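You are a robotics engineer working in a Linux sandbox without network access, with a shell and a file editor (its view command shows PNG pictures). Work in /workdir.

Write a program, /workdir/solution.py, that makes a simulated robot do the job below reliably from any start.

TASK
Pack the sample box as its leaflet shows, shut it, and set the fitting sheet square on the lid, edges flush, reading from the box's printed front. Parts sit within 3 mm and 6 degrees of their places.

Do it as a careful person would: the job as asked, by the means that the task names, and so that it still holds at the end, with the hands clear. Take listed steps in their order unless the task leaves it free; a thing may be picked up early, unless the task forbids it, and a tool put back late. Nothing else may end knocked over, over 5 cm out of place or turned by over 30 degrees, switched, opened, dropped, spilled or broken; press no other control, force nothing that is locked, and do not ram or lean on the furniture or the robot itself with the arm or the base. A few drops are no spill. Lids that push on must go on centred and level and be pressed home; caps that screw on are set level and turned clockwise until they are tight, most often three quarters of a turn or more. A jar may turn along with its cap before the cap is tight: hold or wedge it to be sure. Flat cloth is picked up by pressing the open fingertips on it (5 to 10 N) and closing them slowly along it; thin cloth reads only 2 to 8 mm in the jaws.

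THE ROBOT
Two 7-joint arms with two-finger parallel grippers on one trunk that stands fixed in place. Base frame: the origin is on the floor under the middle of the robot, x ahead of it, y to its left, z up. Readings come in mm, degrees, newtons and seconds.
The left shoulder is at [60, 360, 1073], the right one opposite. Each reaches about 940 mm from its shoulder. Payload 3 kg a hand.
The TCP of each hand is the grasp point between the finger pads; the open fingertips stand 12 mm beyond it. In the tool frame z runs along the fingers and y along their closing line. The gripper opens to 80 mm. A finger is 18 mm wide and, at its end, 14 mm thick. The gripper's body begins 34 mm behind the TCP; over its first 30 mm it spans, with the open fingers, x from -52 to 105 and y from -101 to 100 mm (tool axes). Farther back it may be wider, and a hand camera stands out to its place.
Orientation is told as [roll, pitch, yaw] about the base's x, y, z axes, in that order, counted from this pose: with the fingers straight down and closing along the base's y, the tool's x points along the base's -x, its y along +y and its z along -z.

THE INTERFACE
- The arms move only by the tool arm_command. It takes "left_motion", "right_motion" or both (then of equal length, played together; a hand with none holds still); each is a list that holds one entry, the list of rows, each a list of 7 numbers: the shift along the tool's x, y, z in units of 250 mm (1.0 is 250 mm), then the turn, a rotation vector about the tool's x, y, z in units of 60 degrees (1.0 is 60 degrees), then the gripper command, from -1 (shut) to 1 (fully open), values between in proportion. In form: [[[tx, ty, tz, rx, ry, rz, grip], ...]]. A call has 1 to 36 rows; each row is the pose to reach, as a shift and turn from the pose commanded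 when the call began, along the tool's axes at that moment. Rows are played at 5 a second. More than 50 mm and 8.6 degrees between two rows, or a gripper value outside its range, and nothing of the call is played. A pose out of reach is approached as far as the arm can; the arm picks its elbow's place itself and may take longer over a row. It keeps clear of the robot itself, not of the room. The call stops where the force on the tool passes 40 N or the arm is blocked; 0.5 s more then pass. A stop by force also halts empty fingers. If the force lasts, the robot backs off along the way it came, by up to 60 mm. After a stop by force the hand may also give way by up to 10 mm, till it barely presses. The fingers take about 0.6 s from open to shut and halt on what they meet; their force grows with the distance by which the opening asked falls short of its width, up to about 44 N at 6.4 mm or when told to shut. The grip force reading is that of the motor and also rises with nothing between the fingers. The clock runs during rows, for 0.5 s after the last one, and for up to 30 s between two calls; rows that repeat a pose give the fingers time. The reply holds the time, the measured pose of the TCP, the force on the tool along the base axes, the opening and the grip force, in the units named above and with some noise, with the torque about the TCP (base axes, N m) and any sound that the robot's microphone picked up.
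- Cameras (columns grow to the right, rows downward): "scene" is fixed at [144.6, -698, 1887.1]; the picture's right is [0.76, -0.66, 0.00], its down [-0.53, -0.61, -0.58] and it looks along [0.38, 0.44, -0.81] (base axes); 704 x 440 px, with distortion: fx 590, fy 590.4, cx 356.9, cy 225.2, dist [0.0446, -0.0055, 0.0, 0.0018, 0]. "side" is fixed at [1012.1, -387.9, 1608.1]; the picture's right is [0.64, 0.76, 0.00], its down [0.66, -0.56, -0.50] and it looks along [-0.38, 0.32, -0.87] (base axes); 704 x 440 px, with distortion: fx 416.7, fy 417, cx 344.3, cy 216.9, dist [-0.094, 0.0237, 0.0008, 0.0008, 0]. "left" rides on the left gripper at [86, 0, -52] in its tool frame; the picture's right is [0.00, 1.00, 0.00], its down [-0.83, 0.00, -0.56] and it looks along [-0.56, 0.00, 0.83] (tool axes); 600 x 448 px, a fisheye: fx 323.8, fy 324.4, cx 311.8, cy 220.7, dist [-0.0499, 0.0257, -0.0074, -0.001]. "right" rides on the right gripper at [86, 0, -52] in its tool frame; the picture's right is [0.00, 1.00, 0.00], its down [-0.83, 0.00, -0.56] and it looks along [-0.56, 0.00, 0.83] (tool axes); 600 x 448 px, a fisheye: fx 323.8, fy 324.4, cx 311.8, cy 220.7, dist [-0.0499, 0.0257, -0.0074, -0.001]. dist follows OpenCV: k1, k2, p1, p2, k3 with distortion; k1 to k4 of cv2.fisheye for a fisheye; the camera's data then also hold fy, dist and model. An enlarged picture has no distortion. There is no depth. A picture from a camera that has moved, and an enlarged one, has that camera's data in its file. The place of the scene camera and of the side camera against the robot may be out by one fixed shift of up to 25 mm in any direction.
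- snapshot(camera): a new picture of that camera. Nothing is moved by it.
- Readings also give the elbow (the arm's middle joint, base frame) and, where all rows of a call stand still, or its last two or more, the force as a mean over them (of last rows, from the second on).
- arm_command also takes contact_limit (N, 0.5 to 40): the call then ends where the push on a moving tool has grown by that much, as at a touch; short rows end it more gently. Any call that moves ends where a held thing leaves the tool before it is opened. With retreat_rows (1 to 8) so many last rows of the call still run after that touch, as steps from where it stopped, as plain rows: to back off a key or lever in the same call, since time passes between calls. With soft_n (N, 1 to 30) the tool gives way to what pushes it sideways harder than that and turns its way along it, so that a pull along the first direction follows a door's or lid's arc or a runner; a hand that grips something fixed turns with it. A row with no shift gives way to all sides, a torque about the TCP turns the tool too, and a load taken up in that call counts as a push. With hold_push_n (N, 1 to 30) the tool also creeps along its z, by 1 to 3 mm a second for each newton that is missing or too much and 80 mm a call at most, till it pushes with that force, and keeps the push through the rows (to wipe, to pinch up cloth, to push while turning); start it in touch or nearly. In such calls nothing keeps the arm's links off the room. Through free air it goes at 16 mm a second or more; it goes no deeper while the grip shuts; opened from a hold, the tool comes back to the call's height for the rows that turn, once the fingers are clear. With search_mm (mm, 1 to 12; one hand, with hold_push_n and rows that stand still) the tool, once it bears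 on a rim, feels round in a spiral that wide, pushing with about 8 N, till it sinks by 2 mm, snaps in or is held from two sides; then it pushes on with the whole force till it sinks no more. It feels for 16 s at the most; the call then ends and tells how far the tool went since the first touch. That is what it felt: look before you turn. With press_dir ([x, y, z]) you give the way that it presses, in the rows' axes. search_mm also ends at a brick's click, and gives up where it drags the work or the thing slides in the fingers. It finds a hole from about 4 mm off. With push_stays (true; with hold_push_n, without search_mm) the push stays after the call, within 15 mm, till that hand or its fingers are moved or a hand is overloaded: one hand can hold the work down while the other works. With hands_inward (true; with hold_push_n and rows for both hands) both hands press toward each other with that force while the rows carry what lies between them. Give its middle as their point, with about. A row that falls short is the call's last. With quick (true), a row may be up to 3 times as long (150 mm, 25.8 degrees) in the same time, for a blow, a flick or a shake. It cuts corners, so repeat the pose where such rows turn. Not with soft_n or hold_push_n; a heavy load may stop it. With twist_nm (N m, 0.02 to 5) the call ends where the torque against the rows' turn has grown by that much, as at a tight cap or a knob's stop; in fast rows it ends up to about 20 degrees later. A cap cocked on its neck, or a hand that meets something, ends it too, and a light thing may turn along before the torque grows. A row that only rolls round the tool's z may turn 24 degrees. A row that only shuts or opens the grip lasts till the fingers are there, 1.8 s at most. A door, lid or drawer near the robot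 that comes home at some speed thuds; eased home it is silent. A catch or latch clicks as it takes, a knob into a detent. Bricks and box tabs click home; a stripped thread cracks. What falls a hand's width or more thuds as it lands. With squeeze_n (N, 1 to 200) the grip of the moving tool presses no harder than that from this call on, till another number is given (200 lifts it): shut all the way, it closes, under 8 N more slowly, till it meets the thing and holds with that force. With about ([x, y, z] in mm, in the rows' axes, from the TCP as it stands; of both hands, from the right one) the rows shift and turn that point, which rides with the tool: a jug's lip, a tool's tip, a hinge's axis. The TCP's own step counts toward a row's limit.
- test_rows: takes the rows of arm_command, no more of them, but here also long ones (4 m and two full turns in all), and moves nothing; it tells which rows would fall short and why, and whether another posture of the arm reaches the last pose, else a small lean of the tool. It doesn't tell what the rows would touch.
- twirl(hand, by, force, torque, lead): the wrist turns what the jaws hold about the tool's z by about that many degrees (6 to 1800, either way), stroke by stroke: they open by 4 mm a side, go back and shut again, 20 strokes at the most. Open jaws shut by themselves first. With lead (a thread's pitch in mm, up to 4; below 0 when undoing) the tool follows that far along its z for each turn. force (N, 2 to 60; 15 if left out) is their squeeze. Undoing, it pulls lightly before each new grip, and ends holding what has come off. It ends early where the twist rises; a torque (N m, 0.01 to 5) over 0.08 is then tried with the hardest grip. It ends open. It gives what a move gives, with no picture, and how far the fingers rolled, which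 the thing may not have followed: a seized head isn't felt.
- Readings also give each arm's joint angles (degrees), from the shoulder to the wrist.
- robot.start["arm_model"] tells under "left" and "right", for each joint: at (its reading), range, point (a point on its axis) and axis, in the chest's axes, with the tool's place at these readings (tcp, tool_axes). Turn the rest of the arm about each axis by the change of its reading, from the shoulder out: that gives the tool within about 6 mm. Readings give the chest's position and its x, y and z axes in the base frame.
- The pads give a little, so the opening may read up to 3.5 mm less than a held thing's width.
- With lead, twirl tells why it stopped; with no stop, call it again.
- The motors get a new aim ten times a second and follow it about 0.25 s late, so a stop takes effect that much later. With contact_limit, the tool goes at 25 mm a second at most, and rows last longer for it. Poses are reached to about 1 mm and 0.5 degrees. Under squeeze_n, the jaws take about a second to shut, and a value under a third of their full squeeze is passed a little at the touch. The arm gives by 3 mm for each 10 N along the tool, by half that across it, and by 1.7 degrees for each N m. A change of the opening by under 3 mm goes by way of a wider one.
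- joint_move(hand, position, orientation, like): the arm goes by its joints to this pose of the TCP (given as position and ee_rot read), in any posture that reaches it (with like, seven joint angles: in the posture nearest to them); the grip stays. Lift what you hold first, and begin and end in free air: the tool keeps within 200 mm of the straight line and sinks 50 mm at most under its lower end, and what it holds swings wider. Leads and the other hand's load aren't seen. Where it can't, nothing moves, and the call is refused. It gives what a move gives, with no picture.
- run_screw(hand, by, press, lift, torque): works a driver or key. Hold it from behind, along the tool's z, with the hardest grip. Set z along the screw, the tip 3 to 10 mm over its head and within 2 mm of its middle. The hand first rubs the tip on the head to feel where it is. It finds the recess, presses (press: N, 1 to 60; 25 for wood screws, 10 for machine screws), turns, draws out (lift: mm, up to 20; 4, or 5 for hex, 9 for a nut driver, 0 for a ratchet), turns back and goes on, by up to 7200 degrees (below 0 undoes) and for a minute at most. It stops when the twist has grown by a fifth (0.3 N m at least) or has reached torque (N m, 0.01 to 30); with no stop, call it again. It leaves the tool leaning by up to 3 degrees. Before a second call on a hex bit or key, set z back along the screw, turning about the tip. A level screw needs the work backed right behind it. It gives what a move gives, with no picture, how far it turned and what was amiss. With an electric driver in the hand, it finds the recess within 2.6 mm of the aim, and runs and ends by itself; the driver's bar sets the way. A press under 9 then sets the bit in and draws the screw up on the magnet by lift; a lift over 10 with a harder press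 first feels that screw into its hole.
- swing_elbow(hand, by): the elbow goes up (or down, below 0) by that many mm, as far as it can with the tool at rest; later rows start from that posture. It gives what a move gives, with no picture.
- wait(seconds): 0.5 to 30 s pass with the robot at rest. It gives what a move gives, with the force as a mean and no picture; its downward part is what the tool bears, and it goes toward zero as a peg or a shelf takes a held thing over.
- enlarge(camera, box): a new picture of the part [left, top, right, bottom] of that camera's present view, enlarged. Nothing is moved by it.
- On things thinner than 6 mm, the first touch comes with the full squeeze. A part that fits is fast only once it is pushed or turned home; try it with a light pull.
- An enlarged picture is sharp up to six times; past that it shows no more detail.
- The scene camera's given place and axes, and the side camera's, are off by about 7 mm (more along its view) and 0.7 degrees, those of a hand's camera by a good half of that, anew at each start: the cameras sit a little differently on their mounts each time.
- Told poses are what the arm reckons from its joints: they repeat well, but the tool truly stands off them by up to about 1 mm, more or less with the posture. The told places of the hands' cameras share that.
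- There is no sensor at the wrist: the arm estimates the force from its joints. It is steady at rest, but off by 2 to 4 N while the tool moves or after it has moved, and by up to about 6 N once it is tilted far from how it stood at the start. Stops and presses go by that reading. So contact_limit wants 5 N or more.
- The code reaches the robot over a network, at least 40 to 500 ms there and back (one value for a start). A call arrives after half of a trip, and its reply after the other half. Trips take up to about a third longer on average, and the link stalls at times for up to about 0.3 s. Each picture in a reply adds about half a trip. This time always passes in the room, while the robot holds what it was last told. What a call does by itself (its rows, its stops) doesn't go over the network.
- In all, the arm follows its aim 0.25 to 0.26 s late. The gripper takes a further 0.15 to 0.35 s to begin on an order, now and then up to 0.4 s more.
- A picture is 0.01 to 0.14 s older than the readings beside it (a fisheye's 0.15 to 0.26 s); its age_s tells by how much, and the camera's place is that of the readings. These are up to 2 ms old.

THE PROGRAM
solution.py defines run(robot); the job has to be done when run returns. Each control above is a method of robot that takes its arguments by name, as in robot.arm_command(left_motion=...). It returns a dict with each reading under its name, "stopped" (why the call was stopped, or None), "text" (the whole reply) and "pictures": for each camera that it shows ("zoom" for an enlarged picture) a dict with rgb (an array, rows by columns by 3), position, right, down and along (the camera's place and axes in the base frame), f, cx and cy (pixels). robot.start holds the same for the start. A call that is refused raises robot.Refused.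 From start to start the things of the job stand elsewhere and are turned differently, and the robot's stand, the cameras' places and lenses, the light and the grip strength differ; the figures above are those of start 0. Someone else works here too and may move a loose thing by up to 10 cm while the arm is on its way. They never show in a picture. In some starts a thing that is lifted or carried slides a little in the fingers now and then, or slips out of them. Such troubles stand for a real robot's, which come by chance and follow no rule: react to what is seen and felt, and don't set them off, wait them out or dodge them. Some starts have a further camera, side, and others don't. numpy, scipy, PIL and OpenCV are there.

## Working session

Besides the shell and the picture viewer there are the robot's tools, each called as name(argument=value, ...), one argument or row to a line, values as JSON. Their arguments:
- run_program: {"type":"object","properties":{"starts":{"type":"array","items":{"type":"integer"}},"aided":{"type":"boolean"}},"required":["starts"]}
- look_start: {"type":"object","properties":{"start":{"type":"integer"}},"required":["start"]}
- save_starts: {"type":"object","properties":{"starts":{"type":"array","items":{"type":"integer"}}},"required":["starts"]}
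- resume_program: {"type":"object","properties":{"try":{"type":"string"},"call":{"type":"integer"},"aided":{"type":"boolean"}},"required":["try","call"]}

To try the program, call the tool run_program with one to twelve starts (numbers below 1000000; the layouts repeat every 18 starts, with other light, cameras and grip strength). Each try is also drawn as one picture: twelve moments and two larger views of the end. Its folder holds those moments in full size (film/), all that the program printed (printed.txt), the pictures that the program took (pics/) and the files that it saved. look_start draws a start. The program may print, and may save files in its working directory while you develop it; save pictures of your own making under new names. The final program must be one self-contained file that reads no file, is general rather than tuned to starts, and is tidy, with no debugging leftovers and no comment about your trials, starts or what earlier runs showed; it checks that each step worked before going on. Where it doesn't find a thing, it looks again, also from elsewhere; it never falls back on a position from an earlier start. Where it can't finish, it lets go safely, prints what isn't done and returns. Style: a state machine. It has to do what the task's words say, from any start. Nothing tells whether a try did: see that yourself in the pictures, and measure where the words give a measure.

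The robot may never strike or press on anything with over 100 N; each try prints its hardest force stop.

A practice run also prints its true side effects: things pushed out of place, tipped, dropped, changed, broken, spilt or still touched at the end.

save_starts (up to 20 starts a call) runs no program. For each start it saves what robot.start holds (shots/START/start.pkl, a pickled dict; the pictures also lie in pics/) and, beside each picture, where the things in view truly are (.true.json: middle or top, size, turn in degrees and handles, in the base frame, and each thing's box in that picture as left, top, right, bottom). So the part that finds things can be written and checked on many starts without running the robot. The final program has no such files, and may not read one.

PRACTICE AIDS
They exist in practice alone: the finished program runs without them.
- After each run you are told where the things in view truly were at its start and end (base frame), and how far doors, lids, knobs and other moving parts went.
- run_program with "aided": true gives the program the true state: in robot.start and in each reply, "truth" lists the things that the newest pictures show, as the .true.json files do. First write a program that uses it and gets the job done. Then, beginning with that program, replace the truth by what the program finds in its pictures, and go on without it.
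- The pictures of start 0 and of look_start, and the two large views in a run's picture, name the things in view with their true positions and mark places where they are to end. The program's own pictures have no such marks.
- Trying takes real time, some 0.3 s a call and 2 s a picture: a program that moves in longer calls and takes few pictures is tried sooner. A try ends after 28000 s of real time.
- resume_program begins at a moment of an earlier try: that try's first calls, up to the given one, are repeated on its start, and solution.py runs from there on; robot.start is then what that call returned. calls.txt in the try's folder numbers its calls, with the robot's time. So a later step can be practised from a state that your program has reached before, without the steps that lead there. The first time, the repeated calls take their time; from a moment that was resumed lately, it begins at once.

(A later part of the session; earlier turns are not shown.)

```bash
cd /workdir && cat src/10_base.py src/20_things.py
```

```text
"""Pack the sample box as its leaflet shows, shut it and square the fitting sheet on its lid.

Lengths are in mm and angles in degrees. Poses are 4 x 4 matrices. The box's frame lies on the
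table under the middle of the box, with x toward the hinge and y to the left of someone who faces
the printed front.
"""
from collections import Counter
from dataclasses import dataclass
from functools import lru_cache
from itertools import product

import cv2
import numpy as np
from scipy import ndimage
from scipy.linalg import block_diag
from scipy.spatial.transform import Rotation

HANDS = ("right", "left")
UP = np.array([0.0, 0.0, 1.0])


class Trouble(Exception):
    """A step that cannot be finished."""


# ---------------------------------------------------------------- geometry

def shift(x=0.0, y=0.0, z=0.0):
    pose = np.eye(4)
    pose[:3, 3] = x, y, z
    return pose


def turn(x=0.0, y=0.0, z=0.0):
    """The rotation with this rotation vector."""
    pose = np.eye(4)
    pose[:3, :3] = cv2.Rodrigues(np.radians([x, y, z], dtype=float))[0]
    return pose


def inverse(pose):
    back = np.eye(4)
    back[:3, :3] = pose[:3, :3].T
    back[:3, 3] = -pose[:3, :3].T @ pose[:3, 3]
    return back


def place_of(pose):
    return pose[:3, 3]


def turn_of(pose):
    only = pose.copy()
    only[:3, 3] = 0
    return only


def rotvec(pose):
    return Rotation.from_matrix(pose[:3, :3]).as_rotvec(degrees=True)


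def carry(pose, points):
    return np.asarray(points, float) @ pose[:3, :3].T + pose[:3, 3]


def nudge(step):
    """The small motion with these three shifts and three turns."""
    return shift(*step[:3]) @ turn(*step[3:6])


def gap(a, b):
    """The distance and the angle between two poses."""
    between = inverse(a) @ b
    return np.linalg.norm(place_of(between)), np.linalg.norm(rotvec(between))


def heading(pose):
    return np.degrees(np.arctan2(pose[1, 0], pose[0, 0]))


def tilt(pose):
    return np.degrees(np.arccos(np.clip(pose[2, 2], -1, 1)))


def levelled(pose):
    return shift(*place_of(pose)) @ turn(z=heading(pose))


def wrap(angle, period=360.0):
    return (angle + period / 2) % period - period / 2


def unit(vectors):
    return vectors / np.maximum(np.linalg.norm(vectors, axis=-1, keepdims=True), 1e-9)


def sin(angle):
    return np.sin(np.radians(angle))


def cos(angle):
    return np.cos(np.radians(angle))


def cuboid(pose, x, y, z):
    """A cuboid, as its middle's pose and its half sizes, from its spans in the given frame."""
    spans = np.array([x, y, z], float)
    return pose @ shift(*spans.mean(1)), np.abs(spans[:, 1] - spans[:, 0]) / 2


def screened(eye, points, cuboids):
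    """Which points have one of the cuboids between them and the eye."""
    rays = points.reshape(-1, 3) - eye
    ways, hidden = unit(rays), np.zeros(len(rays), bool)
    for pose, half in cuboids:
        toward = place_of(pose) - eye
        tangent = toward @ toward - half @ half
        near = ways @ toward > (np.sqrt(tangent) if tangent > 0 else -np.inf)
        start, way = -toward @ pose[:3, :3], rays[near] @ pose[:3, :3] + 1e-9
        low, high = (-half - start) / way, (half - start) / way
        enter, leave = np.minimum(low, high).max(1), np.maximum(low, high).min(1)
        hidden[near] |= (enter < leave) & (enter < 1) & (leave > 0)
    return hidden.reshape(points.shape[:-1])


# ---------------------------------------------------------------- the arms

FINGERS_DOWN = np.diag([-1.0, 1.0, -1.0, 1.0])
TIP, FINGER_WIDTH = 12.0, 18.0
FULL_OPENING, WIDEST_GRASP = 80.0, 66.0
UPPER_ARM, LOWER_ARM, WRIST_BACK, WRIST_ASIDE = 327.0, 393.0, 207.0, 88.0
EASY_REACH, LONGEST_REACH = 690.0, 715.0
HOME_POSTURE = [0.0, 20.0, 0.0, 120.0, 0.0, 45.0, 0.0]
ROWS_A_CALL = 36


def tool_pose(place, yaw=0.0, pitch=0.0, roll=0.0):
    """The tool pointing down, pitched about its closing line, rolled, and yawed."""
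    return shift(*place) @ turn(z=yaw) @ turn(x=roll) @ turn(y=pitch) @ FINGERS_DOWN


def yaw_of(pose):
    """How far the tool is turned about the upright, whichever way it leans."""
    return np.degrees(np.arctan2(-pose[1, 0] - pose[0, 1], pose[1, 1] - pose[0, 0]))


def yaw_and_lean(pose):
    """Splits the tool's turn into a yaw and the lean that is left in the yawed frame."""
    yaw = yaw_of(pose)
    return yaw, rotvec(turn(z=-yaw) @ pose @ FINGERS_DOWN)


class Arm:
    """One arm: its readings, its reach and its moves."""

    def __init__(self, robot, name):
        self.robot, self.name = robot, name
        self.side = 1 if name == "left" else -1
        self.read(robot.start)
        self.jaws = self.opening
        self.shoulder = np.add(robot.start["chest position"], robot.start["arm_model"][name]["point"][0])
        self.mount = inverse(self.pose) @ camera_pose(robot.start["pictures"][name])

    def read(self, reply):
        pose = shift(*reply[self.name + "_position"])
        pose[:3, :3] = Rotation.from_euler("xyz", reply[self.name + "_ee_rot"], degrees=True).as_matrix()
        self.pose = pose @ FINGERS_DOWN
        self.opening, self.elbow = reply[self.name + "_gripper_width"], np.array(reply[self.name + "_elbow"])
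        self.stopped = reply.get("stopped")
        self.lost_hold = "left the tool" in (self.stopped or "")

    def picture(self):
        picture = self.robot.snapshot(camera=self.name)["pictures"][self.name]
        self.pose = camera_pose(picture) @ inverse(self.mount)
        return View(picture, self.name, self.pose, self.opening)

    def enlarge(self, view, points):
        """Adds an enlarged picture of these points to the view that the camera still has."""
        pixels, size = view.pixels(points), np.array(view.rgb.shape[1::-1]) - 1
        middle, half = pixels.mean(0), max(np.ptp(pixels, axis=0).max() / 2 + 12, 55)
        if view.framed(middle):
            box = np.clip([middle - half, middle + half], 0, size).astype(int).ravel().tolist()
            view.add_zoom(self.robot.enlarge(camera=self.name, box=box)["pictures"]["zoom"])

    def wrist(self, pose):
        """Where the wrist's middle lies when it faces the shoulder."""
        axis = pose[:3, 2]
        hub = place_of(pose) - WRIST_BACK * axis
        inward = self.shoulder - hub
        return hub + WRIST_ASIDE * unit(inward - axis * (inward @ axis))

    def stretch(self, pose):
        return np.linalg.norm(self.wrist(pose) - self.shoulder)

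    def middle_yaw(self, pose):
        """The tool's yaw at this place with the last joint in the middle of its range."""
        out = self.wrist(pose) - self.shoulder
        return np.degrees(np.arctan2(out[1], out[0])) - 45 * self.side

    def wind(self, pose):
        """About how far the last joint stands from the middle of its range."""
        return wrap(yaw_of(pose) - self.middle_yaw(pose))

    def bend(self, pose):
        """How far to the left of the arm's own bearing a level hand points."""
        out, ahead = place_of(pose) - WRIST_BACK * pose[:3, 2] - self.shoulder, pose[:3, 2]
        return np.degrees(np.arctan2(np.cross(out, ahead)[2], out[:2] @ ahead[:2]))

    def droop(self, pose):
        """The angle between the forearm and the line from the shoulder to the wrist."""
        far = self.stretch(pose)
        return np.degrees(np.arccos(min((LOWER_ARM ** 2 + far ** 2 - UPPER_ARM ** 2) / (2 * LOWER_ARM * far), 1)))

    def flex(self, pose):
        """About how much more steeply than the forearm the tool points down."""
        out = unit(self.wrist(pose) - self.shoulder)
        return np.degrees(np.arctan2(-pose[2, 2], pose[:3, 2] @ unit(out * [1, 1, 0])) + np.arcsin(out[2])) - self.droop(pose) - 12

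    def reaches(self, pose, wind=145.0):
        """Whether the arm gets to the pose with its joints well inside their ranges; a leaning tool leaves less choice."""
        if self.stretch(pose) > LONGEST_REACH or abs(self.wind(pose)) > wind:
            return False
        return pose[2, 2] < -cos(20) or self.flex(pose) > max(3, (abs(self.wind(pose)) - 100) * 1.2)

    def drawn_in(self, pose, *like):
        """The pose, brought toward the shoulder until it is in easy reach, or no farther off than those like it."""
        limit = max([EASY_REACH] + [self.stretch(other) for other in like])
        while self.stretch(pose) > limit + 0.1:
            pose = shift(*(self.stretch(pose) - limit) * unit(self.shoulder - self.wrist(pose)) * [1, 1, 0]) @ pose
        return pose

    def viewpoint(self, eye, yaw, slant):
        """The tool's pose with its camera at this place, or as near as the arm gets, looking down at this slant."""
        pose = tool_pose((0, 0, 0), yaw, tilt(self.mount) - slant)
        return self.drawn_in(shift(*(eye - carry(pose, place_of(self.mount)))) @ pose)

    def line(self, start, end, step=45.0, swing=8.0):
        """Poses along a straight way; the yaw goes round the side that the last joint allows.

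        The left arm has postures of its own for its near-level poses, and takes the short way to them.
        """
        yaws = [self.middle_yaw(pose) + self.wind(pose) for pose in (start, end)]
        leans = [yaw_and_lean(pose)[1] for pose in (start, end)]
        if abs(wrap(yaws[1] - yaws[0])) < 25 or self.name == "left" and np.linalg.norm(leans, axis=1).max() > 58:
            yaws[1] = yaws[0] + wrap(yaws[1] - yaws[0])
        angle = np.hypot(yaws[1] - yaws[0], 1.3 * np.linalg.norm(leans[1] - leans[0]))
        count = int(max(gap(start, end)[0] / step, angle / swing)) + 1

        def between(share):
            place, yaw, lean = (first + (last - first) * share for first, last in ((place_of(start), place_of(end)), yaws, leans))
            pose = shift(*place) @ turn(z=yaw) @ turn(*lean) @ FINGERS_DOWN
            return self.drawn_in(pose, start, end) if angle > 25 else pose
        return [between(share) for share in np.arange(1, count + 1) / count]

    def way(self, stops, step=45.0, swing=8.0, dwell=0):
        """Poses through all the stops, resting at each corner for so many rows."""
        poses, last = [], self.pose
        for stop in stops:
            poses += poses[-1:] * dwell + self.line(last, stop, step, swing)
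            last = stop
        return poses

    def rows(self, poses, jaws):
        """Rows from the present pose; a turn is counted on past the half."""
        rows, last = [], np.zeros(3)
        for pose, width in zip(inverse(self.pose) @ np.array(poses), jaws):
            short = rotvec(pose)
            last = min((short, short - 360 * unit(short)), key=lambda way: np.linalg.norm(way - last))
            rows.append([*(place_of(pose) / 250).tolist(), *(last / 60).tolist(), float(np.clip(width / 40 - 1, -1, 1))])
        return rows

    def command(self, rows, **options):
        self.read(self.robot.arm_command(**{self.name + "_motion": [rows]}, **options))
        return not self.stopped

    def play(self, poses, jaws=None, **options):
        """Runs through the poses; tells whether the tool got to the last one."""
        steps = list(zip(poses, np.broadcast_to(self.jaws if jaws is None else jaws, len(poses))))
        steps.append(steps[-1])
        while steps:
            batch = []
            while steps and len(batch) < ROWS_A_CALL:
                pose, self.jaws = steps[0]
                way = self.line(batch[-1][0] if batch else self.pose, pose, 49.0, 8.4)
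                batch.append(steps.pop(0) if len(way) == 1 else (way[0], self.jaws))
            if not self.command(self.rows(*zip(*batch)), **options) or gap(self.pose, batch[-1][0])[0] > 150:
                return False
        distance, angle = gap(self.pose, poses[-1])
        return distance < 6 and angle < 3

    def nearly_at(self, pose):
        """Whether a move that nothing stopped fell short by no more than a joint at its limit explains."""
        return not self.stopped and bool(np.all(np.less(gap(self.pose, pose), (12, 8))))

    def move(self, *stops, jaws=None, step=45.0, swing=7.5, **options):
        return self.play(self.way(stops, step, swing, dwell=1), jaws, **options)

    def settle(self, pose, within=0.3, angle=0.15):
        """Takes up what a move has left over."""
        for _ in range(3):
            distance, off = gap(self.pose, pose)
            if distance < within and off < angle or not self.move(pose):
                return

    def grip(self, width, **options):
        self.jaws = width
        return self.command([[0.0] * 6 + [float(np.clip(width / 40 - 1, -1, 1))]] * 2, **options)

    def can_follow(self, stops):
        """Asks the robot whether the arm can go through these poses from where it is."""
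        poses = self.way(stops, 400.0, 40.0)[:ROWS_A_CALL]
        try:
            reply = self.robot.test_rows(**{self.name + "_motion": [self.rows(poses, [self.jaws] * len(poses))]})
        except self.robot.Refused:
            return False
        return "fall short" not in reply["text"]

    def take_posture(self, pose, joints):
        """Goes to a pose in free air, in the posture nearest to these joint angles."""
        orientation = Rotation.from_matrix((pose @ FINGERS_DOWN)[:3, :3]).as_euler("xyz", degrees=True)
        try:
            self.read(self.robot.joint_move(hand=self.name, position=place_of(pose).tolist(), orientation=orientation.tolist(), like=joints))
        except self.robot.Refused:
            return self.move(pose)
        return not self.stopped

    def raise_elbow(self):
        """Brings the elbow back over the line from the shoulder to the wrist, where the plans expect it."""
        if abs(unit(np.cross(UP, self.wrist(self.pose) - self.shoulder)) @ (self.elbow - self.shoulder)) > 70:
            self.read(self.robot.swing_elbow(hand=self.name, by=300))

    def rest(self, seconds=0.5):
        self.read(self.robot.wait(seconds=seconds))
# ---------------------------------------------------------------- the things

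TABLE = 730.0
BOX_DEPTH, BOX_WIDTH, BOX_HEIGHT, WALL = 152.0, 214.0, 58.0, 3.0
FOAM_TOP, POCKET_FLOOR, POCKET_PLAY, SEAT = 34.0, 25.0, 1.0, 24.3
LID_THICKNESS, LID_LIP = 2.5, 20.0
LID_TOP = BOX_HEIGHT + LID_THICKNESS
LID_OPEN, LID_AJAR = 150.0, 22.0
SHEET_LENGTH, SHEET_WIDTH, SHEET_THICKNESS = 210.0, 148.0, 1.0
REST_SIZE = 145.0, 85.0, 35.0
LEAFLET_LEAN = 20.0
RACK_HEADS = {"blue": -93, "green": -31, "red": 31, "yellow": 93}

ANY, DARKER, LIGHTER = np.zeros(3), -unit(np.ones(3)), unit(np.ones(3))
LESS_OLIVE = unit(np.array([-0.7, -1.0, 0.2]))


def edge(points, along, across, tint=ANY):
    """Edge samples: a point, the edge's way, the way across it and how the colour changes that way."""
    return np.stack(np.broadcast_arrays(points, along, across, tint), 1).astype(float)


def stroke(start, end, across, tint=ANY, spacing=3.0):
    start, end = np.array(start, float), np.array(end, float)
    length = np.linalg.norm(end - start)
    count = int(np.clip(length / spacing, 3, 24))
    inset = min(2.5, length / 5) / length
    return edge(start + np.outer(np.linspace(inset, 1 - inset, count), end - start), unit(end - start), across, tint)


def rectangle(x, y, z, half_x, half_y, tint=ANY, spacing=3.0):
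    corners = np.array([[1, -1, 0], [1, 1, 0], [-1, 1, 0], [-1, -1, 0]])
    points = corners * [half_x, half_y, 0] + [x, y, z]
    return np.concatenate([stroke(points[i - 1], points[i], (corners[i - 1] + corners[i]) / 2, tint, spacing)
                           for i in range(4)])


def circle(x, y, z, radius, count, tint=ANY):
    angles = np.arange(count) * 360.0 / count
    out = np.stack([cos(angles), sin(angles), 0 * angles], 1)
    return edge(out * radius + [x, y, z], np.cross([0, 0, 1], out), out, tint)


def facing(edges, eye):
    """How far the upright face under each sample is turned to the eye, as a cosine."""
    return (unit(eye - edges[:, 0]) * edges[:, 2]).sum(1)


def cuboid_edges(half, eye):
    """The outline and the creases of a cuboid; a crease beside a face seen edge-on is left out."""
    found = []
    for along in range(3):
        for signs in ((1, 1), (1, -1), (-1, 1), (-1, -1)):
            normals = np.delete(np.eye(3), along, 0) * np.array(signs)[:, None]
            middle, reach = normals.sum(0) * half, np.eye(3)[along] * half
            low, high = sorted(normals @ unit(eye - middle))
            if low < 0 < high or low > 0.1:
                found.append(stroke(middle - reach, middle + reach, normals.sum(0)))
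    return found


def block_edges(half, eye):
    """A show block's steel body and its two end caps, which are a little lower and narrower."""
    x, y, z = half
    body, drop = 0.72 * x + 0.15, 0.45
    caps = np.concatenate(cuboid_edges(half - [0, 0.4, drop], eye + [0, 0, drop]))
    caps[:, 0, 2] -= drop
    found = [caps[(np.abs(caps[:, 0, 0]) > body) | (caps[:, 0, 2] < 0) | (eye[2] <= z)]]
    side = np.sign(eye[1]) * y
    if unit(eye - [0, side, 0])[1] * np.sign(side) > 0.5:
        found += [stroke((end * body, side, -z), (end * body, side, z), (end, 0, 0)) for end in (1, -1)]
    return found + [rectangle(0, 0, z, body, y - 0.15)] * int(eye[2] > z)


def pack_edges(half, eye):
    """The pack is a carton, a shade smaller than its nominal size."""
    return cuboid_edges(half - [0.35, 0.35, 0.2], eye)


def pot_edges(half, eye):
    """A pot's lid and, below it, the body, which is a little narrower and bevelled at its foot."""
    radius, _, z = half
    lid, foot = circle(0, 0, z, radius - 0.2, 40), circle(0, 0, 3.0 - z, radius - 0.55, 24)
    found = [lid if eye[2] > z else lid[facing(lid, eye) > 0.15],
             foot[facing(foot, eye) > 0.15] if eye[2] > -z else circle(0, 0, -z, radius - 1.9, 32)]
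    if abs(unit(eye)[2]) < cos(45):
        bearing, aside = np.degrees([np.arctan2(eye[1], eye[0]), np.arccos(radius / np.hypot(*eye[:2]))])
        for out in (turn(z=bearing + side * aside)[:3, 0] for side in (1, -1)):
            found.append(stroke(out * (radius - 0.55) - UP * z, out * (radius - 0.2) + UP * z, out, spacing=1.5))
    return found


def rail_edges(half, eye):
    """The rail's head, its narrower foot, and the tapers that lead to its end faces."""
    x, y, z = half
    halves = [cuboid(np.eye(4), (5.1 - x, x - 5.1), (-width, width), (0, height)) for width, height in ((y, z), (0.8 * y, -z))]
    found = []
    for pose, size in halves:
        edges = np.concatenate(cuboid_edges(size, eye - place_of(pose)))
        edges[:, 0] += place_of(pose)
        found.append(edges)
    tip = 0.75 * z
    for end in (x, -x):
        found += [stroke((end, -width, height), (end, width, height), (end / x, 0, height / tip), spacing=2.0)
                  for width, height in ((tip, tip), (0.8 * tip, -tip))]
        found += [stroke((end, side * tip, 0), (end, side * tip, tip), (end / x, side, 0)) for side in (1, -1)]
    edges = np.concatenate(found)
    solids = [(pose, size - 0.15) for pose, size in halves] + [(np.eye(4), np.array([x - 0.15, 0.8 * tip, tip]))]
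    (_, aside, up), lengthwise = edges[:, 0].T, edges[:, 1, 0] != 0
    faint = (up == 0) & (np.abs(aside) < y) | (up < tip) & ~lengthwise & (unit(eye)[2] > 0.5)
    return [edges[~screened(eye, edges[:, 0], solids) & ~faint]]


def patch(x, y, half_x, half_y):
    return (np.abs(x) <= half_x) & (np.abs(y) <= half_y)


@dataclass(frozen=True)
class Part:
    """A part to pack. Its frame lies in its middle, with x along it and z up.

    depth is how far the fingertips reach down its sides on the way into the box, squeeze how hard they hold.
    Rounded edges make a held part look farther from the camera than it is, by recess.
    """
    name: str
    shape: str
    colour: str
    size: tuple
    pocket: tuple
    depth: float
    squeeze: float
    cap: float = 0.0
    holes: tuple = ()
    bore: float = 0.0
    recess: float = 0.0

    @property
    def half(self):
        return np.array(self.size) / 2

    @property
    def round(self):
        return self.shape == "pot"

    @property
    def rests(self):
        """The ways in which it can lie, upright first."""
        return [turn(), turn(x=180), turn(y=90)] + [turn(y=-90), turn(x=90), turn(x=-90)] * (not self.round)

    def turns(self, pose):
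        """How many quarter turns between the jaws it takes to set it upright."""
        up = pose[2, :3]
        axis = np.abs(up).argmax()
        if axis == 2:
            return 0 if up[2] > 0 else 2
        return 1 if self.size[1 - axis] <= WIDEST_GRASP else 2

    def grounded(self, attitude):
        """Its pose in this attitude with its lowest point at height 0."""
        up = attitude[2, :3]
        return shift(z=np.abs([np.hypot(*up[:2]), 0, up[2]] if self.round else up) @ self.half) @ attitude

    def seat(self, above=0.0):
        """Its place in the box's frame."""
        return shift(*self.pocket, SEAT + self.half[2] + above) @ turn(z=90)

    def outline(self, eye):
        z = self.half[2]
        found = {"pot": pot_edges, "rail": rail_edges, "block": block_edges, "pack": pack_edges}[self.shape](self.half, eye)
        if eye[2] > z:
            found += [circle(*hole, z, self.bore / 2, 8, LIGHTER) for hole in self.holes]
        return np.concatenate(found)

    def pattern(self, rest):
        """For each of its colours, where that shows from above in this rest and where it must not."""
        half_x, half_y, _ = np.abs(rest[:3, :3]) @ self.half
        lengthwise = abs(rest[0, 0]) > 0.5

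        def pattern(x, y):
            beyond = np.hypot(x, y) - half_x if self.round and lengthwise else np.maximum(np.abs(x) - half_x, np.abs(y) - half_y)
            body, around = beyond < -0.5, (beyond > 2) & (beyond < 9)
            if not (self.cap and lengthwise):
                return {self.colour: (body, around)}
            middle = body & (np.abs(x) < half_x - self.cap)
            return {self.colour: (body & ~middle, middle | around), "steel": (middle, around)}
        return pattern

    def painted(self, pose):
        """Points that have its own colour and lie uppermost in this pose, from one end to the other."""
        spans = (np.linspace(0.7 - size / 2, size / 2 - 0.7, min(int(size / 1.5), 30)) for size in self.size)
        points = np.stack(np.meshgrid(*spans, indexing="ij"), -1).reshape(-1, 3)
        if self.round:
            points = points[np.hypot(points[:, 0], points[:, 1]) < self.half[0] - 0.5]
        elif self.cap:
            points = points[np.abs(points[:, 0]) > self.half[0] - self.cap]
        points = carry(pose, points)
        return points[points[:, 2] > points[:, 2].max() - 1.2]


def show_block(name, colour, size, pocket, depth):
    length, width, _ = size
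    holes = tuple((0.22 * length * x, 0.33 * width * y) for x in (1, -1) for y in (1, -1))
    return Part(name, "block", colour, size, pocket, depth, 200, 0.14 * length, holes, 0.1 * width)


RAIL = Part("rail", "rail", "steel", (140, 20, 20), (46, 0), 8, 200, holes=((-44.8, 0), (0, 0), (44.8, 0)), bore=5.6)
PARTS = (
    RAIL,
    show_block("small block", "green", (38, 26, 20), (0, -72), 10),
    show_block("medium block", "blue", (50, 34, 23), (0, -13), 8),
    show_block("large block", "red", (62, 44, 26), (0, 58), 9),
    Part("white pot", "pot", "white", (26, 26, 26), (-47, -62), 12, 25),
    Part("orange pack", "pack", "orange", (50, 28, 24), (-49, 0), 11, 25, recess=0.9),
    Part("yellow pot", "pot", "yellow", (32, 32, 28), (-47, 62), 11, 25),
)


def lid_frame(angle):
    """The lid's frame in the box's: x runs from the hinge to the free edge, z out of the inner face."""
    return shift(BOX_DEPTH / 2, 0, BOX_HEIGHT) @ turn(y=angle - 180)


def lid_cuboids(box, angle):
    lid, across = box @ lid_frame(angle), (-BOX_WIDTH / 2, BOX_WIDTH / 2)
    return [cuboid(lid, (0, BOX_DEPTH), across, (-LID_THICKNESS, 0)),
            cuboid(lid, (BOX_DEPTH - 7, BOX_DEPTH - 3), np.multiply(across, 0.95), (0, LID_LIP))]


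def lid_outline(eye):
    """The lid's free edges, in its own frame."""
    x, y = BOX_DEPTH, BOX_WIDTH / 2
    near = 0.0 if eye[2] > 0 else -LID_THICKNESS
    far = -LID_THICKNESS - near
    found = []
    for start, end, out in (((0, y), (x, y), (0, 1)), ((0, -y), (x, -y), (0, -1)), ((x, -y), (x, y), (1, 0))):
        z = far if (eye[:2] - start) @ out > 0 else near
        found.append(stroke((*start, z), (*end, z), (*out, 0), LIGHTER))
    return np.concatenate(found)


def shut_box_outline(eye):
    """The edges where the shut lid ends against the white walls or the bench, and the walls' feet."""
    top, seam, foot = (rectangle(0, 0, z, BOX_DEPTH / 2, BOX_WIDTH / 2, tint)
                       for z, tint in ((LID_TOP, LIGHTER), (BOX_HEIGHT, LIGHTER), (0, ANY)))
    return np.concatenate([top[facing(top, eye) <= 0], seam[facing(seam, eye) > 0], foot[facing(foot, eye) > 0.15]])


def sheet_outline(eye):
    top, foot = (rectangle(0, 0, z, SHEET_LENGTH / 2, SHEET_WIDTH / 2, DARKER) for z in (0, -SHEET_THICKNESS))
    return np.concatenate([top[facing(top, eye) <= 0], foot[facing(foot, eye) > 0]])


def plain_pattern(colour, half_x, half_y):
    def pattern(x, y):
        return {colour: (patch(x, y, half_x, half_y), patch(x, y, half_x + 14, half_y + 14) & ~patch(x, y, half_x + 3, half_y + 3))}
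    return pattern


def box_cuboids(box, shrink=0.0):
    """The four walls and the foam."""
    x, y, up = BOX_DEPTH / 2 - shrink, BOX_WIDTH / 2 - shrink, (0, BOX_HEIGHT - shrink)
    wall = WALL - 2 * shrink
    return [cuboid(box, (-x, x), (-y, y), (0, FOAM_TOP - shrink))] + [
        solid for side in (1, -1) for solid in (cuboid(box, (side * x, side * (x - wall)), (-y, y), up),
                                                cuboid(box, (-x, x), (side * y, side * (y - wall)), up))]


def box_outline(eye, empty):
    """The clear edges of the open box, given the parts whose pockets are empty."""
    x, y, found = BOX_DEPTH / 2, BOX_WIDTH / 2, []
    for part in empty:
        along, across, _ = part.half + POCKET_PLAY
        top, floor = (circle(*part.pocket, z, across, 24, LESS_OLIVE) if part.round else
                      rectangle(*part.pocket, z, across, along, LESS_OLIVE, 4.5) for z in (FOAM_TOP, POCKET_FLOOR))
        found += [top[facing(top, eye) > 0.02], floor[facing(floor, eye) < -0.02]]
    foam = rectangle(0, 0, FOAM_TOP, x - WALL, y - WALL, LIGHTER)
    inner = rectangle(0, 0, BOX_HEIGHT, x - WALL, y - WALL, LIGHTER)
    outer = rectangle(0, 0, BOX_HEIGHT, x, y, DARKER)
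    return np.concatenate(found + [foam[facing(foam, eye) < -0.05], inner[facing(inner, eye) > 0.03],
                                   outer[facing(outer, eye) < -0.03]])


def box_pattern(x, y):
    pockets = np.any([patch(x - part.pocket[0], y - part.pocket[1], *part.half[1::-1]) for part in PARTS], 0)
    inside, whole = (patch(x, y, BOX_DEPTH / 2 + more, BOX_WIDTH / 2 + more) for more in (-WALL, 15))
    return {"black": (inside & ~pockets, pockets | whole & ~inside)}


@dataclass(frozen=True)
class Fixture:
    """A thing that stands beside the work.

    Its pattern of colours, so wide, lies at this height somewhere in the zone; within its surroundings
    nothing but its cuboids stands on the bench.
    """
    pattern: callable
    radius: float
    height: float
    zone: tuple
    outline: callable
    cuboids: callable
    surroundings: tuple


def rack_pattern(x, y):
    rings = {colour: np.abs(np.hypot(x - at, y) - 16) < 3.5 for colour, at in RACK_HEADS.items()}
    return {colour: (ring, np.abs(np.hypot(x - RACK_HEADS[colour], y) - 16) > 8) for colour, ring in rings.items()}


def rack_outline(eye):
    top = rectangle(0, 0, 66, 125, 27, spacing=6.0)
    return np.concatenate([top[facing(top, eye) > 0]] + [circle(at, 0, 86, 20, 20) for at in RACK_HEADS.values()])


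def rack_cuboids(pose):
    """The wooden block, the tool heads in it, and the posts of the dock behind it."""
    return [cuboid(pose, (-125, 125), (-27, 27), (0, 66)), cuboid(pose, (-110, 110), (-19, 19), (0, 86)),
            cuboid(pose, (-125, 150), (-190, -60), (0, 92))]


def leaflet_pattern(x, y):
    paper, around = patch(x - 14, y, 12, 205), patch(x, y, 26, 245) & ~patch(x - 30, y, 34, 222)
    return {"steel": (paper, around), "bench": (around, paper)}


def leaflet_outline(_):
    sides = [stroke((0, side * 210, 0), (100 * sin(LEAFLET_LEAN), side * 210, 100 * cos(LEAFLET_LEAN)), (0, side, 0), DARKER)
             for side in (1, -1)]
    return np.concatenate(sides + [stroke((0, y, 0), (0, y + 140, 0), (-1, 0, 0), DARKER) for y in (-210, -70, 70)])


def leaflet_cuboids(pose):
    return [cuboid(pose @ turn(y=LEAFLET_LEAN), (-3, 150), (-212, 212), (0, 283))]


FIXTURES = (Fixture(rack_pattern, 130, 86, ((-260, 400), (-640, -200)), rack_outline, rack_cuboids, ((-190, 175), (-190, 90))),
            Fixture(leaflet_pattern, 250, 0, ((100, 480), (-460, 460)), leaflet_outline, leaflet_cuboids, ((-90, 190), (-300, 300))))


def finger_cuboids(tool, opening):
    steps = ((9, 0, 14, -8, TIP), (10, 5, 20, -15, -5), (11, 10, 27, -38, -15))
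    return [cuboid(tool, (-x, x), (side * (opening / 2 + inner), side * (opening / 2 + outer)), (back, front))
            for x, inner, outer, back, front in steps for side in (1, -1)]


def palm_cuboids(tool):
    """The gripper's body and the block on its back."""
    return [cuboid(tool, (-20, 20), (-94, 94), (-42, -34)), cuboid(tool, (-22, 22), (-101, 101), (-110, -41)),
            cuboid(tool, (-52, -22), (-18, 18), (-74, -37))]
```

```bash
cd /workdir && cat src/30_vision.py
```

```text
# ---------------------------------------------------------------- pictures

GAMMA = 1.8
BENCH_COLOUR = np.array([170.0, 152.0, 128.0])
COLOURS = {  # hue, saturation and brightness in a picture that is balanced on the bench's colour
    "red": ((-12, 13), (0.33, 1), (70, 999)),
    "orange": ((15, 37), (0.38, 1), (190, 999)),
    "yellow": ((40, 61), (0.45, 1), (140, 999)),
    "green": ((85, 136), (0.2, 1), (70, 999)),
    "teal": ((105, 180), (0.12, 1), (35, 170)),
    "blue": ((212, 236), (0.3, 1), (70, 999)),
    "white": ((-30, 330), (0, 0.15), (200, 999)),
    "steel": ((-30, 330), (0, 0.14), (90, 999)),
    "black": ((-30, 330), (0, 0.45), (0, 85)),
    "bench": ((24, 46), (0.16, 0.35), (95, 235)),
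    "dull": ((-30, 330), (0, 0.35), (75, 200)),
}


def camera_pose(picture):
    pose = shift(*picture["position"])
    axes = np.array([picture["right"], picture["down"], picture["along"]], float).T
    pose[:3, :3] = Rotation.from_matrix(axes).as_matrix()
    return pose


class View:
    """One picture from a hand's camera, with the camera's place and the hand that was in the way."""

    def __init__(self, picture, hand, tool, opening):
        self.hand, self.tool, self.opening = hand, tool, opening
        self.told = self.pose = camera_pose(picture)
        self.mount = inverse(tool) @ self.told
        self.focus = np.array([picture["f"], picture.get("fy", picture["f"])])
        self.centre = np.array([picture["cx"], picture["cy"]])
        self.bend = picture["dist"] if picture.get("model") == "fisheye" else None
        self.light = cv2.GaussianBlur(np.asarray(picture["rgb"], np.float32) ** GAMMA, (0, 0), 0.6)
        self.rgb = self.light ** (1 / GAMMA)
        self.hsv, self.zoom, self.shows_box = None, None, False
        self.blinds = [(pose, half + 2.0) for pose, half in finger_cuboids(tool, opening) + palm_cuboids(tool)]

    @property
    def eye(self):
        return place_of(self.pose)

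    @property
    def true_tool(self):
        """Where the tool stands against the things in this picture."""
        return self.pose @ inverse(self.mount)

    def aim(self, pose):
        """The pose to ask of the arm, so that the tool gets to this pose among the things in the picture."""
        return self.tool @ inverse(self.true_tool) @ pose

    def locate(self, pose):
        """Where among the things in the picture the tool stands, when the arm tells this pose."""
        return self.true_tool @ inverse(self.tool) @ pose

    def add_zoom(self, picture):
        """Keeps an enlarged picture that was taken from the same place."""
        self.zoom = View(picture, self.hand, self.tool, self.opening)
        self.zoom.pose = self.pose @ inverse(self.told) @ self.zoom.told

    def sharpness(self, frame):
        """The pixels to a mm on a face, given as a frame with z out of it; none if it is seen nearly edge-on."""
        toward = carry(inverse(frame), self.eye)
        return self.focus[0] * toward[2] / (toward @ toward) * (unit(toward)[2] > 0.25)

    def lens(self, points):
        """The pixels of points given in the camera's frame."""
        aside = np.maximum(np.hypot(points[..., 0], points[..., 1]), 1e-9)
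        angle = np.arctan2(aside, points[..., 2])
        if self.bend is None:
            radius = np.tan(np.minimum(angle, 1.4))
        else:
            angle = np.minimum(angle, 1.3)
            radius = angle * np.polyval([*self.bend[::-1], 1.0], angle ** 2)
        return points[..., :2] * (radius / aside)[..., None] * self.focus + self.centre

    def pixels(self, points):
        return self.lens(carry(inverse(self.pose), points))

    def framed(self, pixels, border=3):
        inside = ((pixels >= border) & (pixels < np.array(self.rgb.shape[1::-1]) - 1 - border)).all(-1)
        return inside & (np.linalg.norm((pixels - self.centre) / self.focus, axis=-1) < 0.97)

    def sees(self, points, cuboids=()):
        return self.framed(self.pixels(points)) & ~screened(self.eye, points, self.blinds + list(cuboids))

    def sample(self, pixels, image=None):
        """Reads the picture, or a map of it, at a two-dimensional array of pixels."""
        return cv2.remap(self.rgb if image is None else image, pixels.astype(np.float32), None,
                         cv2.INTER_LINEAR, borderMode=cv2.BORDER_REPLICATE)

    def balance(self, bench):
        """Takes the light and the camera's cast out, given how the bench looks; what is burnt out counts as brighter still."""
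        burnt = self.rgb > 248
        rgb = np.where(burnt.all(-1, keepdims=True), 255, self.rgb * BENCH_COLOUR / bench * (1 + 0.15 * burnt))
        self.hsv = cv2.cvtColor(rgb.astype(np.float32), cv2.COLOR_RGB2HSV)
        self.hsv[..., 0] = (self.hsv[..., 0] + 30) % 360 - 30

    def shows(self, colour):
        low, high = np.array(COLOURS[colour]).T
        return ((self.hsv >= low) & (self.hsv <= high)).all(-1).astype(np.float32)

    def read_at(self, points, image, cuboids):
        """A map's values at those of the points that are in sight; nothing, if few are."""
        seen = points[self.sees(points, cuboids)]
        return self.sample(self.pixels(seen)[None], image)[0] if len(seen) > 0.25 * len(points) else np.zeros(1)

    def share(self, colour, points, cuboids=()):
        return self.read_at(points, self.shows(colour), cuboids).mean()

    def ink(self, points, cuboids=()):
        """How much darker than the paper the print makes this stretch of it."""
        values = self.read_at(points, self.rgb[..., 0], cuboids) + 1.0
        return 1 - values.mean() / np.percentile(values, 80)

    def spots(self, frame, holes, bore, cuboids):
        """How much darker than all that is round them these holes in a face look, or None if they are hidden."""
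        rings = np.array([np.r_[[(*hole, 0)], circle(*hole, 0, 1.1 * bore, 10)[:, 0]] for hole in holes])
        rings = rings[self.sees(carry(frame, rings), cuboids).all(1)]
        if not len(rings):
            return None
        shades = np.array([self.sample(self.pixels(carry(frame @ shift(x, y), rings))).sum(-1) + 10
                           for x, y in product((-0.35 * bore, 0, 0.35 * bore), repeat=2)])
        return np.median(1 - shades[..., 0] / shades[..., 1:].min(-1), 1).max()

    def lettering(self, frame, half_x, half_y, light, cuboids):
        """How clearly the middle of a face shows fine strokes of light or of dark print, or None if it is hidden."""
        points = plane(frame, (-half_x, half_x), (-half_y, half_y), 0.0, 0.25)
        seen = self.sees(points, cuboids)
        if seen.mean() < 0.7:
            return None
        face = cv2.GaussianBlur(self.sample(self.pixels(points)), (0, 0), 1.0)
        strokes = cv2.morphologyEx(face, cv2.MORPH_TOPHAT if light else cv2.MORPH_BLACKHAT, np.ones((9, 9)))
        return np.percentile(strokes.max(-1)[seen], 85) / np.median(face.max(-1) + 10)

    def bare(self):
        """The wide, even, dull stretches of the picture: bench tops and floor."""
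        smooth = cv2.GaussianBlur(self.rgb, (0, 0), 1.0)
        spread_near = cv2.morphologyEx(smooth, cv2.MORPH_GRADIENT, np.ones((3, 3))).max(-1)
        even = (self.shows("dull") + self.shows("bench") > 0) & (spread_near < 0.12 * smooth.max(-1))
        even = cv2.morphologyEx(even.astype(np.uint8), cv2.MORPH_OPEN, np.ones((5, 5)))
        _, labels, stats, _ = cv2.connectedComponentsWithStats(even, connectivity=4)
        return cv2.dilate(even * (stats[labels, cv2.CC_STAT_AREA] > 2500), np.ones((3, 3)))


def plane(frame, x_span, y_span, z, cell):
    x, y = np.meshgrid(np.arange(*x_span, cell), np.arange(*y_span, cell), indexing="ij")
    return carry(frame, np.stack([x, y, np.full_like(x, z)], -1))


def search(views, pattern, radius, frame, spans, z, yaws, cuboids=(), cell=2.5, count=4):
    """The best places and yaws of a colour pattern in a level plane, as (score, pose), best first."""
    points = plane(frame, *spans, z, cell)
    steps = np.arange(-(radius // cell), radius // cell + 1) * cell
    x, y = np.meshgrid(steps, steps, indexing="ij")
    seen = [view.sees(points, cuboids) for view in views]
    pixels = [view.pixels(points) for view in views]
    maps = {colour: (sum(view.sample(at, view.shows(colour)) * clear for view, at, clear in zip(views, pixels, seen))
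                     / np.maximum(sum(seen), 1)).astype(np.float32) for colour in pattern(x, y)}
    scores = []
    for yaw in yaws:
        turned = pattern(x * cos(yaw) + y * sin(yaw), y * cos(yaw) - x * sin(yaw))
        scores.append(np.mean([cv2.filter2D(maps[colour], -1, (wanted / wanted.sum() - banned / banned.sum()),
                                            borderType=cv2.BORDER_CONSTANT)
                               for colour, (wanted, banned) in turned.items()], 0))
    best, best_yaw = np.max(scores, 0), np.asarray(yaws)[np.argmax(scores, 0)]
    found = []
    for _ in range(count):
        at = np.unravel_index(best.argmax(), best.shape)
        found.append((best[at], shift(*points[at]) @ turn_of(frame) @ turn(z=best_yaw[at])))
        best[np.linalg.norm(points - points[at], axis=-1) < 15] = -1
    return found


# ---------------------------------------------------------------- fitting outlines

@dataclass
class Fit:
    step: np.ndarray
    cover: np.ndarray
    samples: int = 0
    matched: int = 0
    score: float = 0.0
    surprise: float = 0.0

    @property
    def share(self):
        return self.matched / max(self.samples, 1)

    @property
    def merit(self):
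        return self.score - self.surprise


def crossings(view, pixels, normals, tints, radius):
    """Where edges cross the normal through each pixel, and how clear they are, from 0 to 1."""
    steps = np.arange(-radius - 1, radius + 1.1, 0.5)
    line = pixels[:, None] + steps[:, None] * normals[:, None]
    aside = (normals[:, ::-1] * [1, -1])[:, None]
    light = sum(view.sample(line + way * aside, view.light) for way in (-1.0, 0.0, 1.0)) / 3

    def rising(profile):
        change = profile[:, 2:] - profile[:, :-2]
        return np.where(tints.any(1)[:, None], (change * tints[:, None]).sum(-1), np.linalg.norm(change, axis=-1))

    rise, contrast = rising(light), rising(light ** (1 / GAMMA))
    before, here, after = rise[:, :-2], rise[:, 1:-1], rise[:, 2:]
    peaks = np.where((here > before) & (here >= after), np.maximum(contrast[:, 1:-1] - 3.0, 0), 0)
    places = steps[2:-2] + 0.25 * (before - after) / np.minimum(before - 2 * here + after, -1e-6)
    best = np.argsort(-peaks, axis=1)[:, :6]
    peaks, places = np.take_along_axis(peaks, best, 1), np.take_along_axis(places, best, 1)
    return np.where(peaks > 0, places, 0), peaks / (peaks + 5.0)


def observe(view, outline, relative, step, cover, cuboids):
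    """How the outline's samples move with the step, and the edges that lie within their doubt."""
    seen = relative(view, step)
    edges = outline(place_of(inverse(seen)))
    edges = edges[view.sees(carry(view.pose @ seen, edges[:, 0]), cuboids)]
    if not len(edges):
        return np.zeros((0, len(step))), np.zeros((0, 6)), np.zeros((0, 6))
    pixels, along, across = (view.lens(carry(seen, edges[:, 0] + 0.1 * way)) for way in (0, edges[:, 1], edges[:, 2]))
    normals = unit((along - pixels)[:, ::-1] * [1, -1])
    normals *= np.where(((across - pixels) * normals).sum(1) < 0, -1, 1)[:, None]
    slopes = np.stack([((view.lens(carry(relative(view, step + 0.01 * axis), edges[:, 0])) - pixels) * normals).sum(1)
                       for axis in np.eye(len(step))], 1) / 0.01
    doubt = np.sqrt(((slopes @ cover) * slopes).sum(1))
    radius = np.ceil(np.clip(3 * np.percentile(doubt, 80), 3, 60))
    return (slopes, *crossings(view, pixels, normals, edges[:, 3], radius))


def agreement(moves, places, clear, blur):
    return (clear * np.exp(-0.5 * ((moves[..., None] - places) / blur) ** 2)).max(-1)


def pull_in(change, slopes, places, clear, back, precision, blur):
    """Draws the outline onto the edges near it while the reach of each edge shrinks."""
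    for width in np.geomspace(blur, 0.6, 8):
        pull = clear * np.exp(-0.5 * (((slopes @ change)[:, None] - places) / width) ** 2)
        pull /= (pull.sum(1, keepdims=True) + 0.25) * max(width, 1.2) ** 2
        firmness = precision + slopes.T @ (slopes * pull.sum(1)[:, None])
        change = np.linalg.solve(firmness, slopes.T @ (pull * places).sum(1) + precision @ back)
    return change, firmness


def align(views, outline, relative, cover, cuboids=()):
    """Finds the step, within the doubt of this covariance, that lays an outline on the pictures' edges.

    relative(view, step) is the thing's pose in the camera's frame, outline(eye) its edges.
    """
    precision = np.linalg.inv(cover)
    fit = Fit(np.zeros(len(cover)), cover)
    for narrowing in (1.0, 0.2, 0.0):
        doubt = cover * narrowing ** 2
        slopes, places, clear = (np.concatenate(column) for column in zip(
            *(observe(view, outline, relative, fit.step, doubt, cuboids) for view in views)))
        if len(slopes) < 12:
            return Fit(np.zeros(len(cover)), cover)
        draws = np.random.default_rng(0).standard_normal((1 + int(2500 * narrowing), len(cover)))
        draws = 1.2 * narrowing * draws @ np.linalg.cholesky(cover).T
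        draws[0] = 0
        few = slice(None, None, len(slopes) // 150 + 1)
        moves = draws @ slopes[few].T
        blur = max(1.0, moves.std() / 4)
        votes = agreement(moves, places[few], clear[few], blur).sum(1)
        trials = [pull_in(draws[i], slopes, places, clear, -fit.step, precision, blur) for i in np.argsort(-votes)[:6]]
        change, firmness = max(trials, key=lambda trial: agreement(slopes @ trial[0], places, clear, 0.8).sum()
                               - 0.5 * (fit.step + trial[0]) @ precision @ (fit.step + trial[0]))
        hits = agreement(slopes @ change, places, clear, 0.8)
        step = fit.step + change
        fit = Fit(step, np.linalg.inv(firmness), len(hits), (hits > 0.25).sum(), hits.sum(), 0.5 * step @ precision @ step)
    return fit


def spread(*doubts):
    return np.diag(np.square(np.concatenate([np.ravel(doubt) for doubt in doubts])))
```

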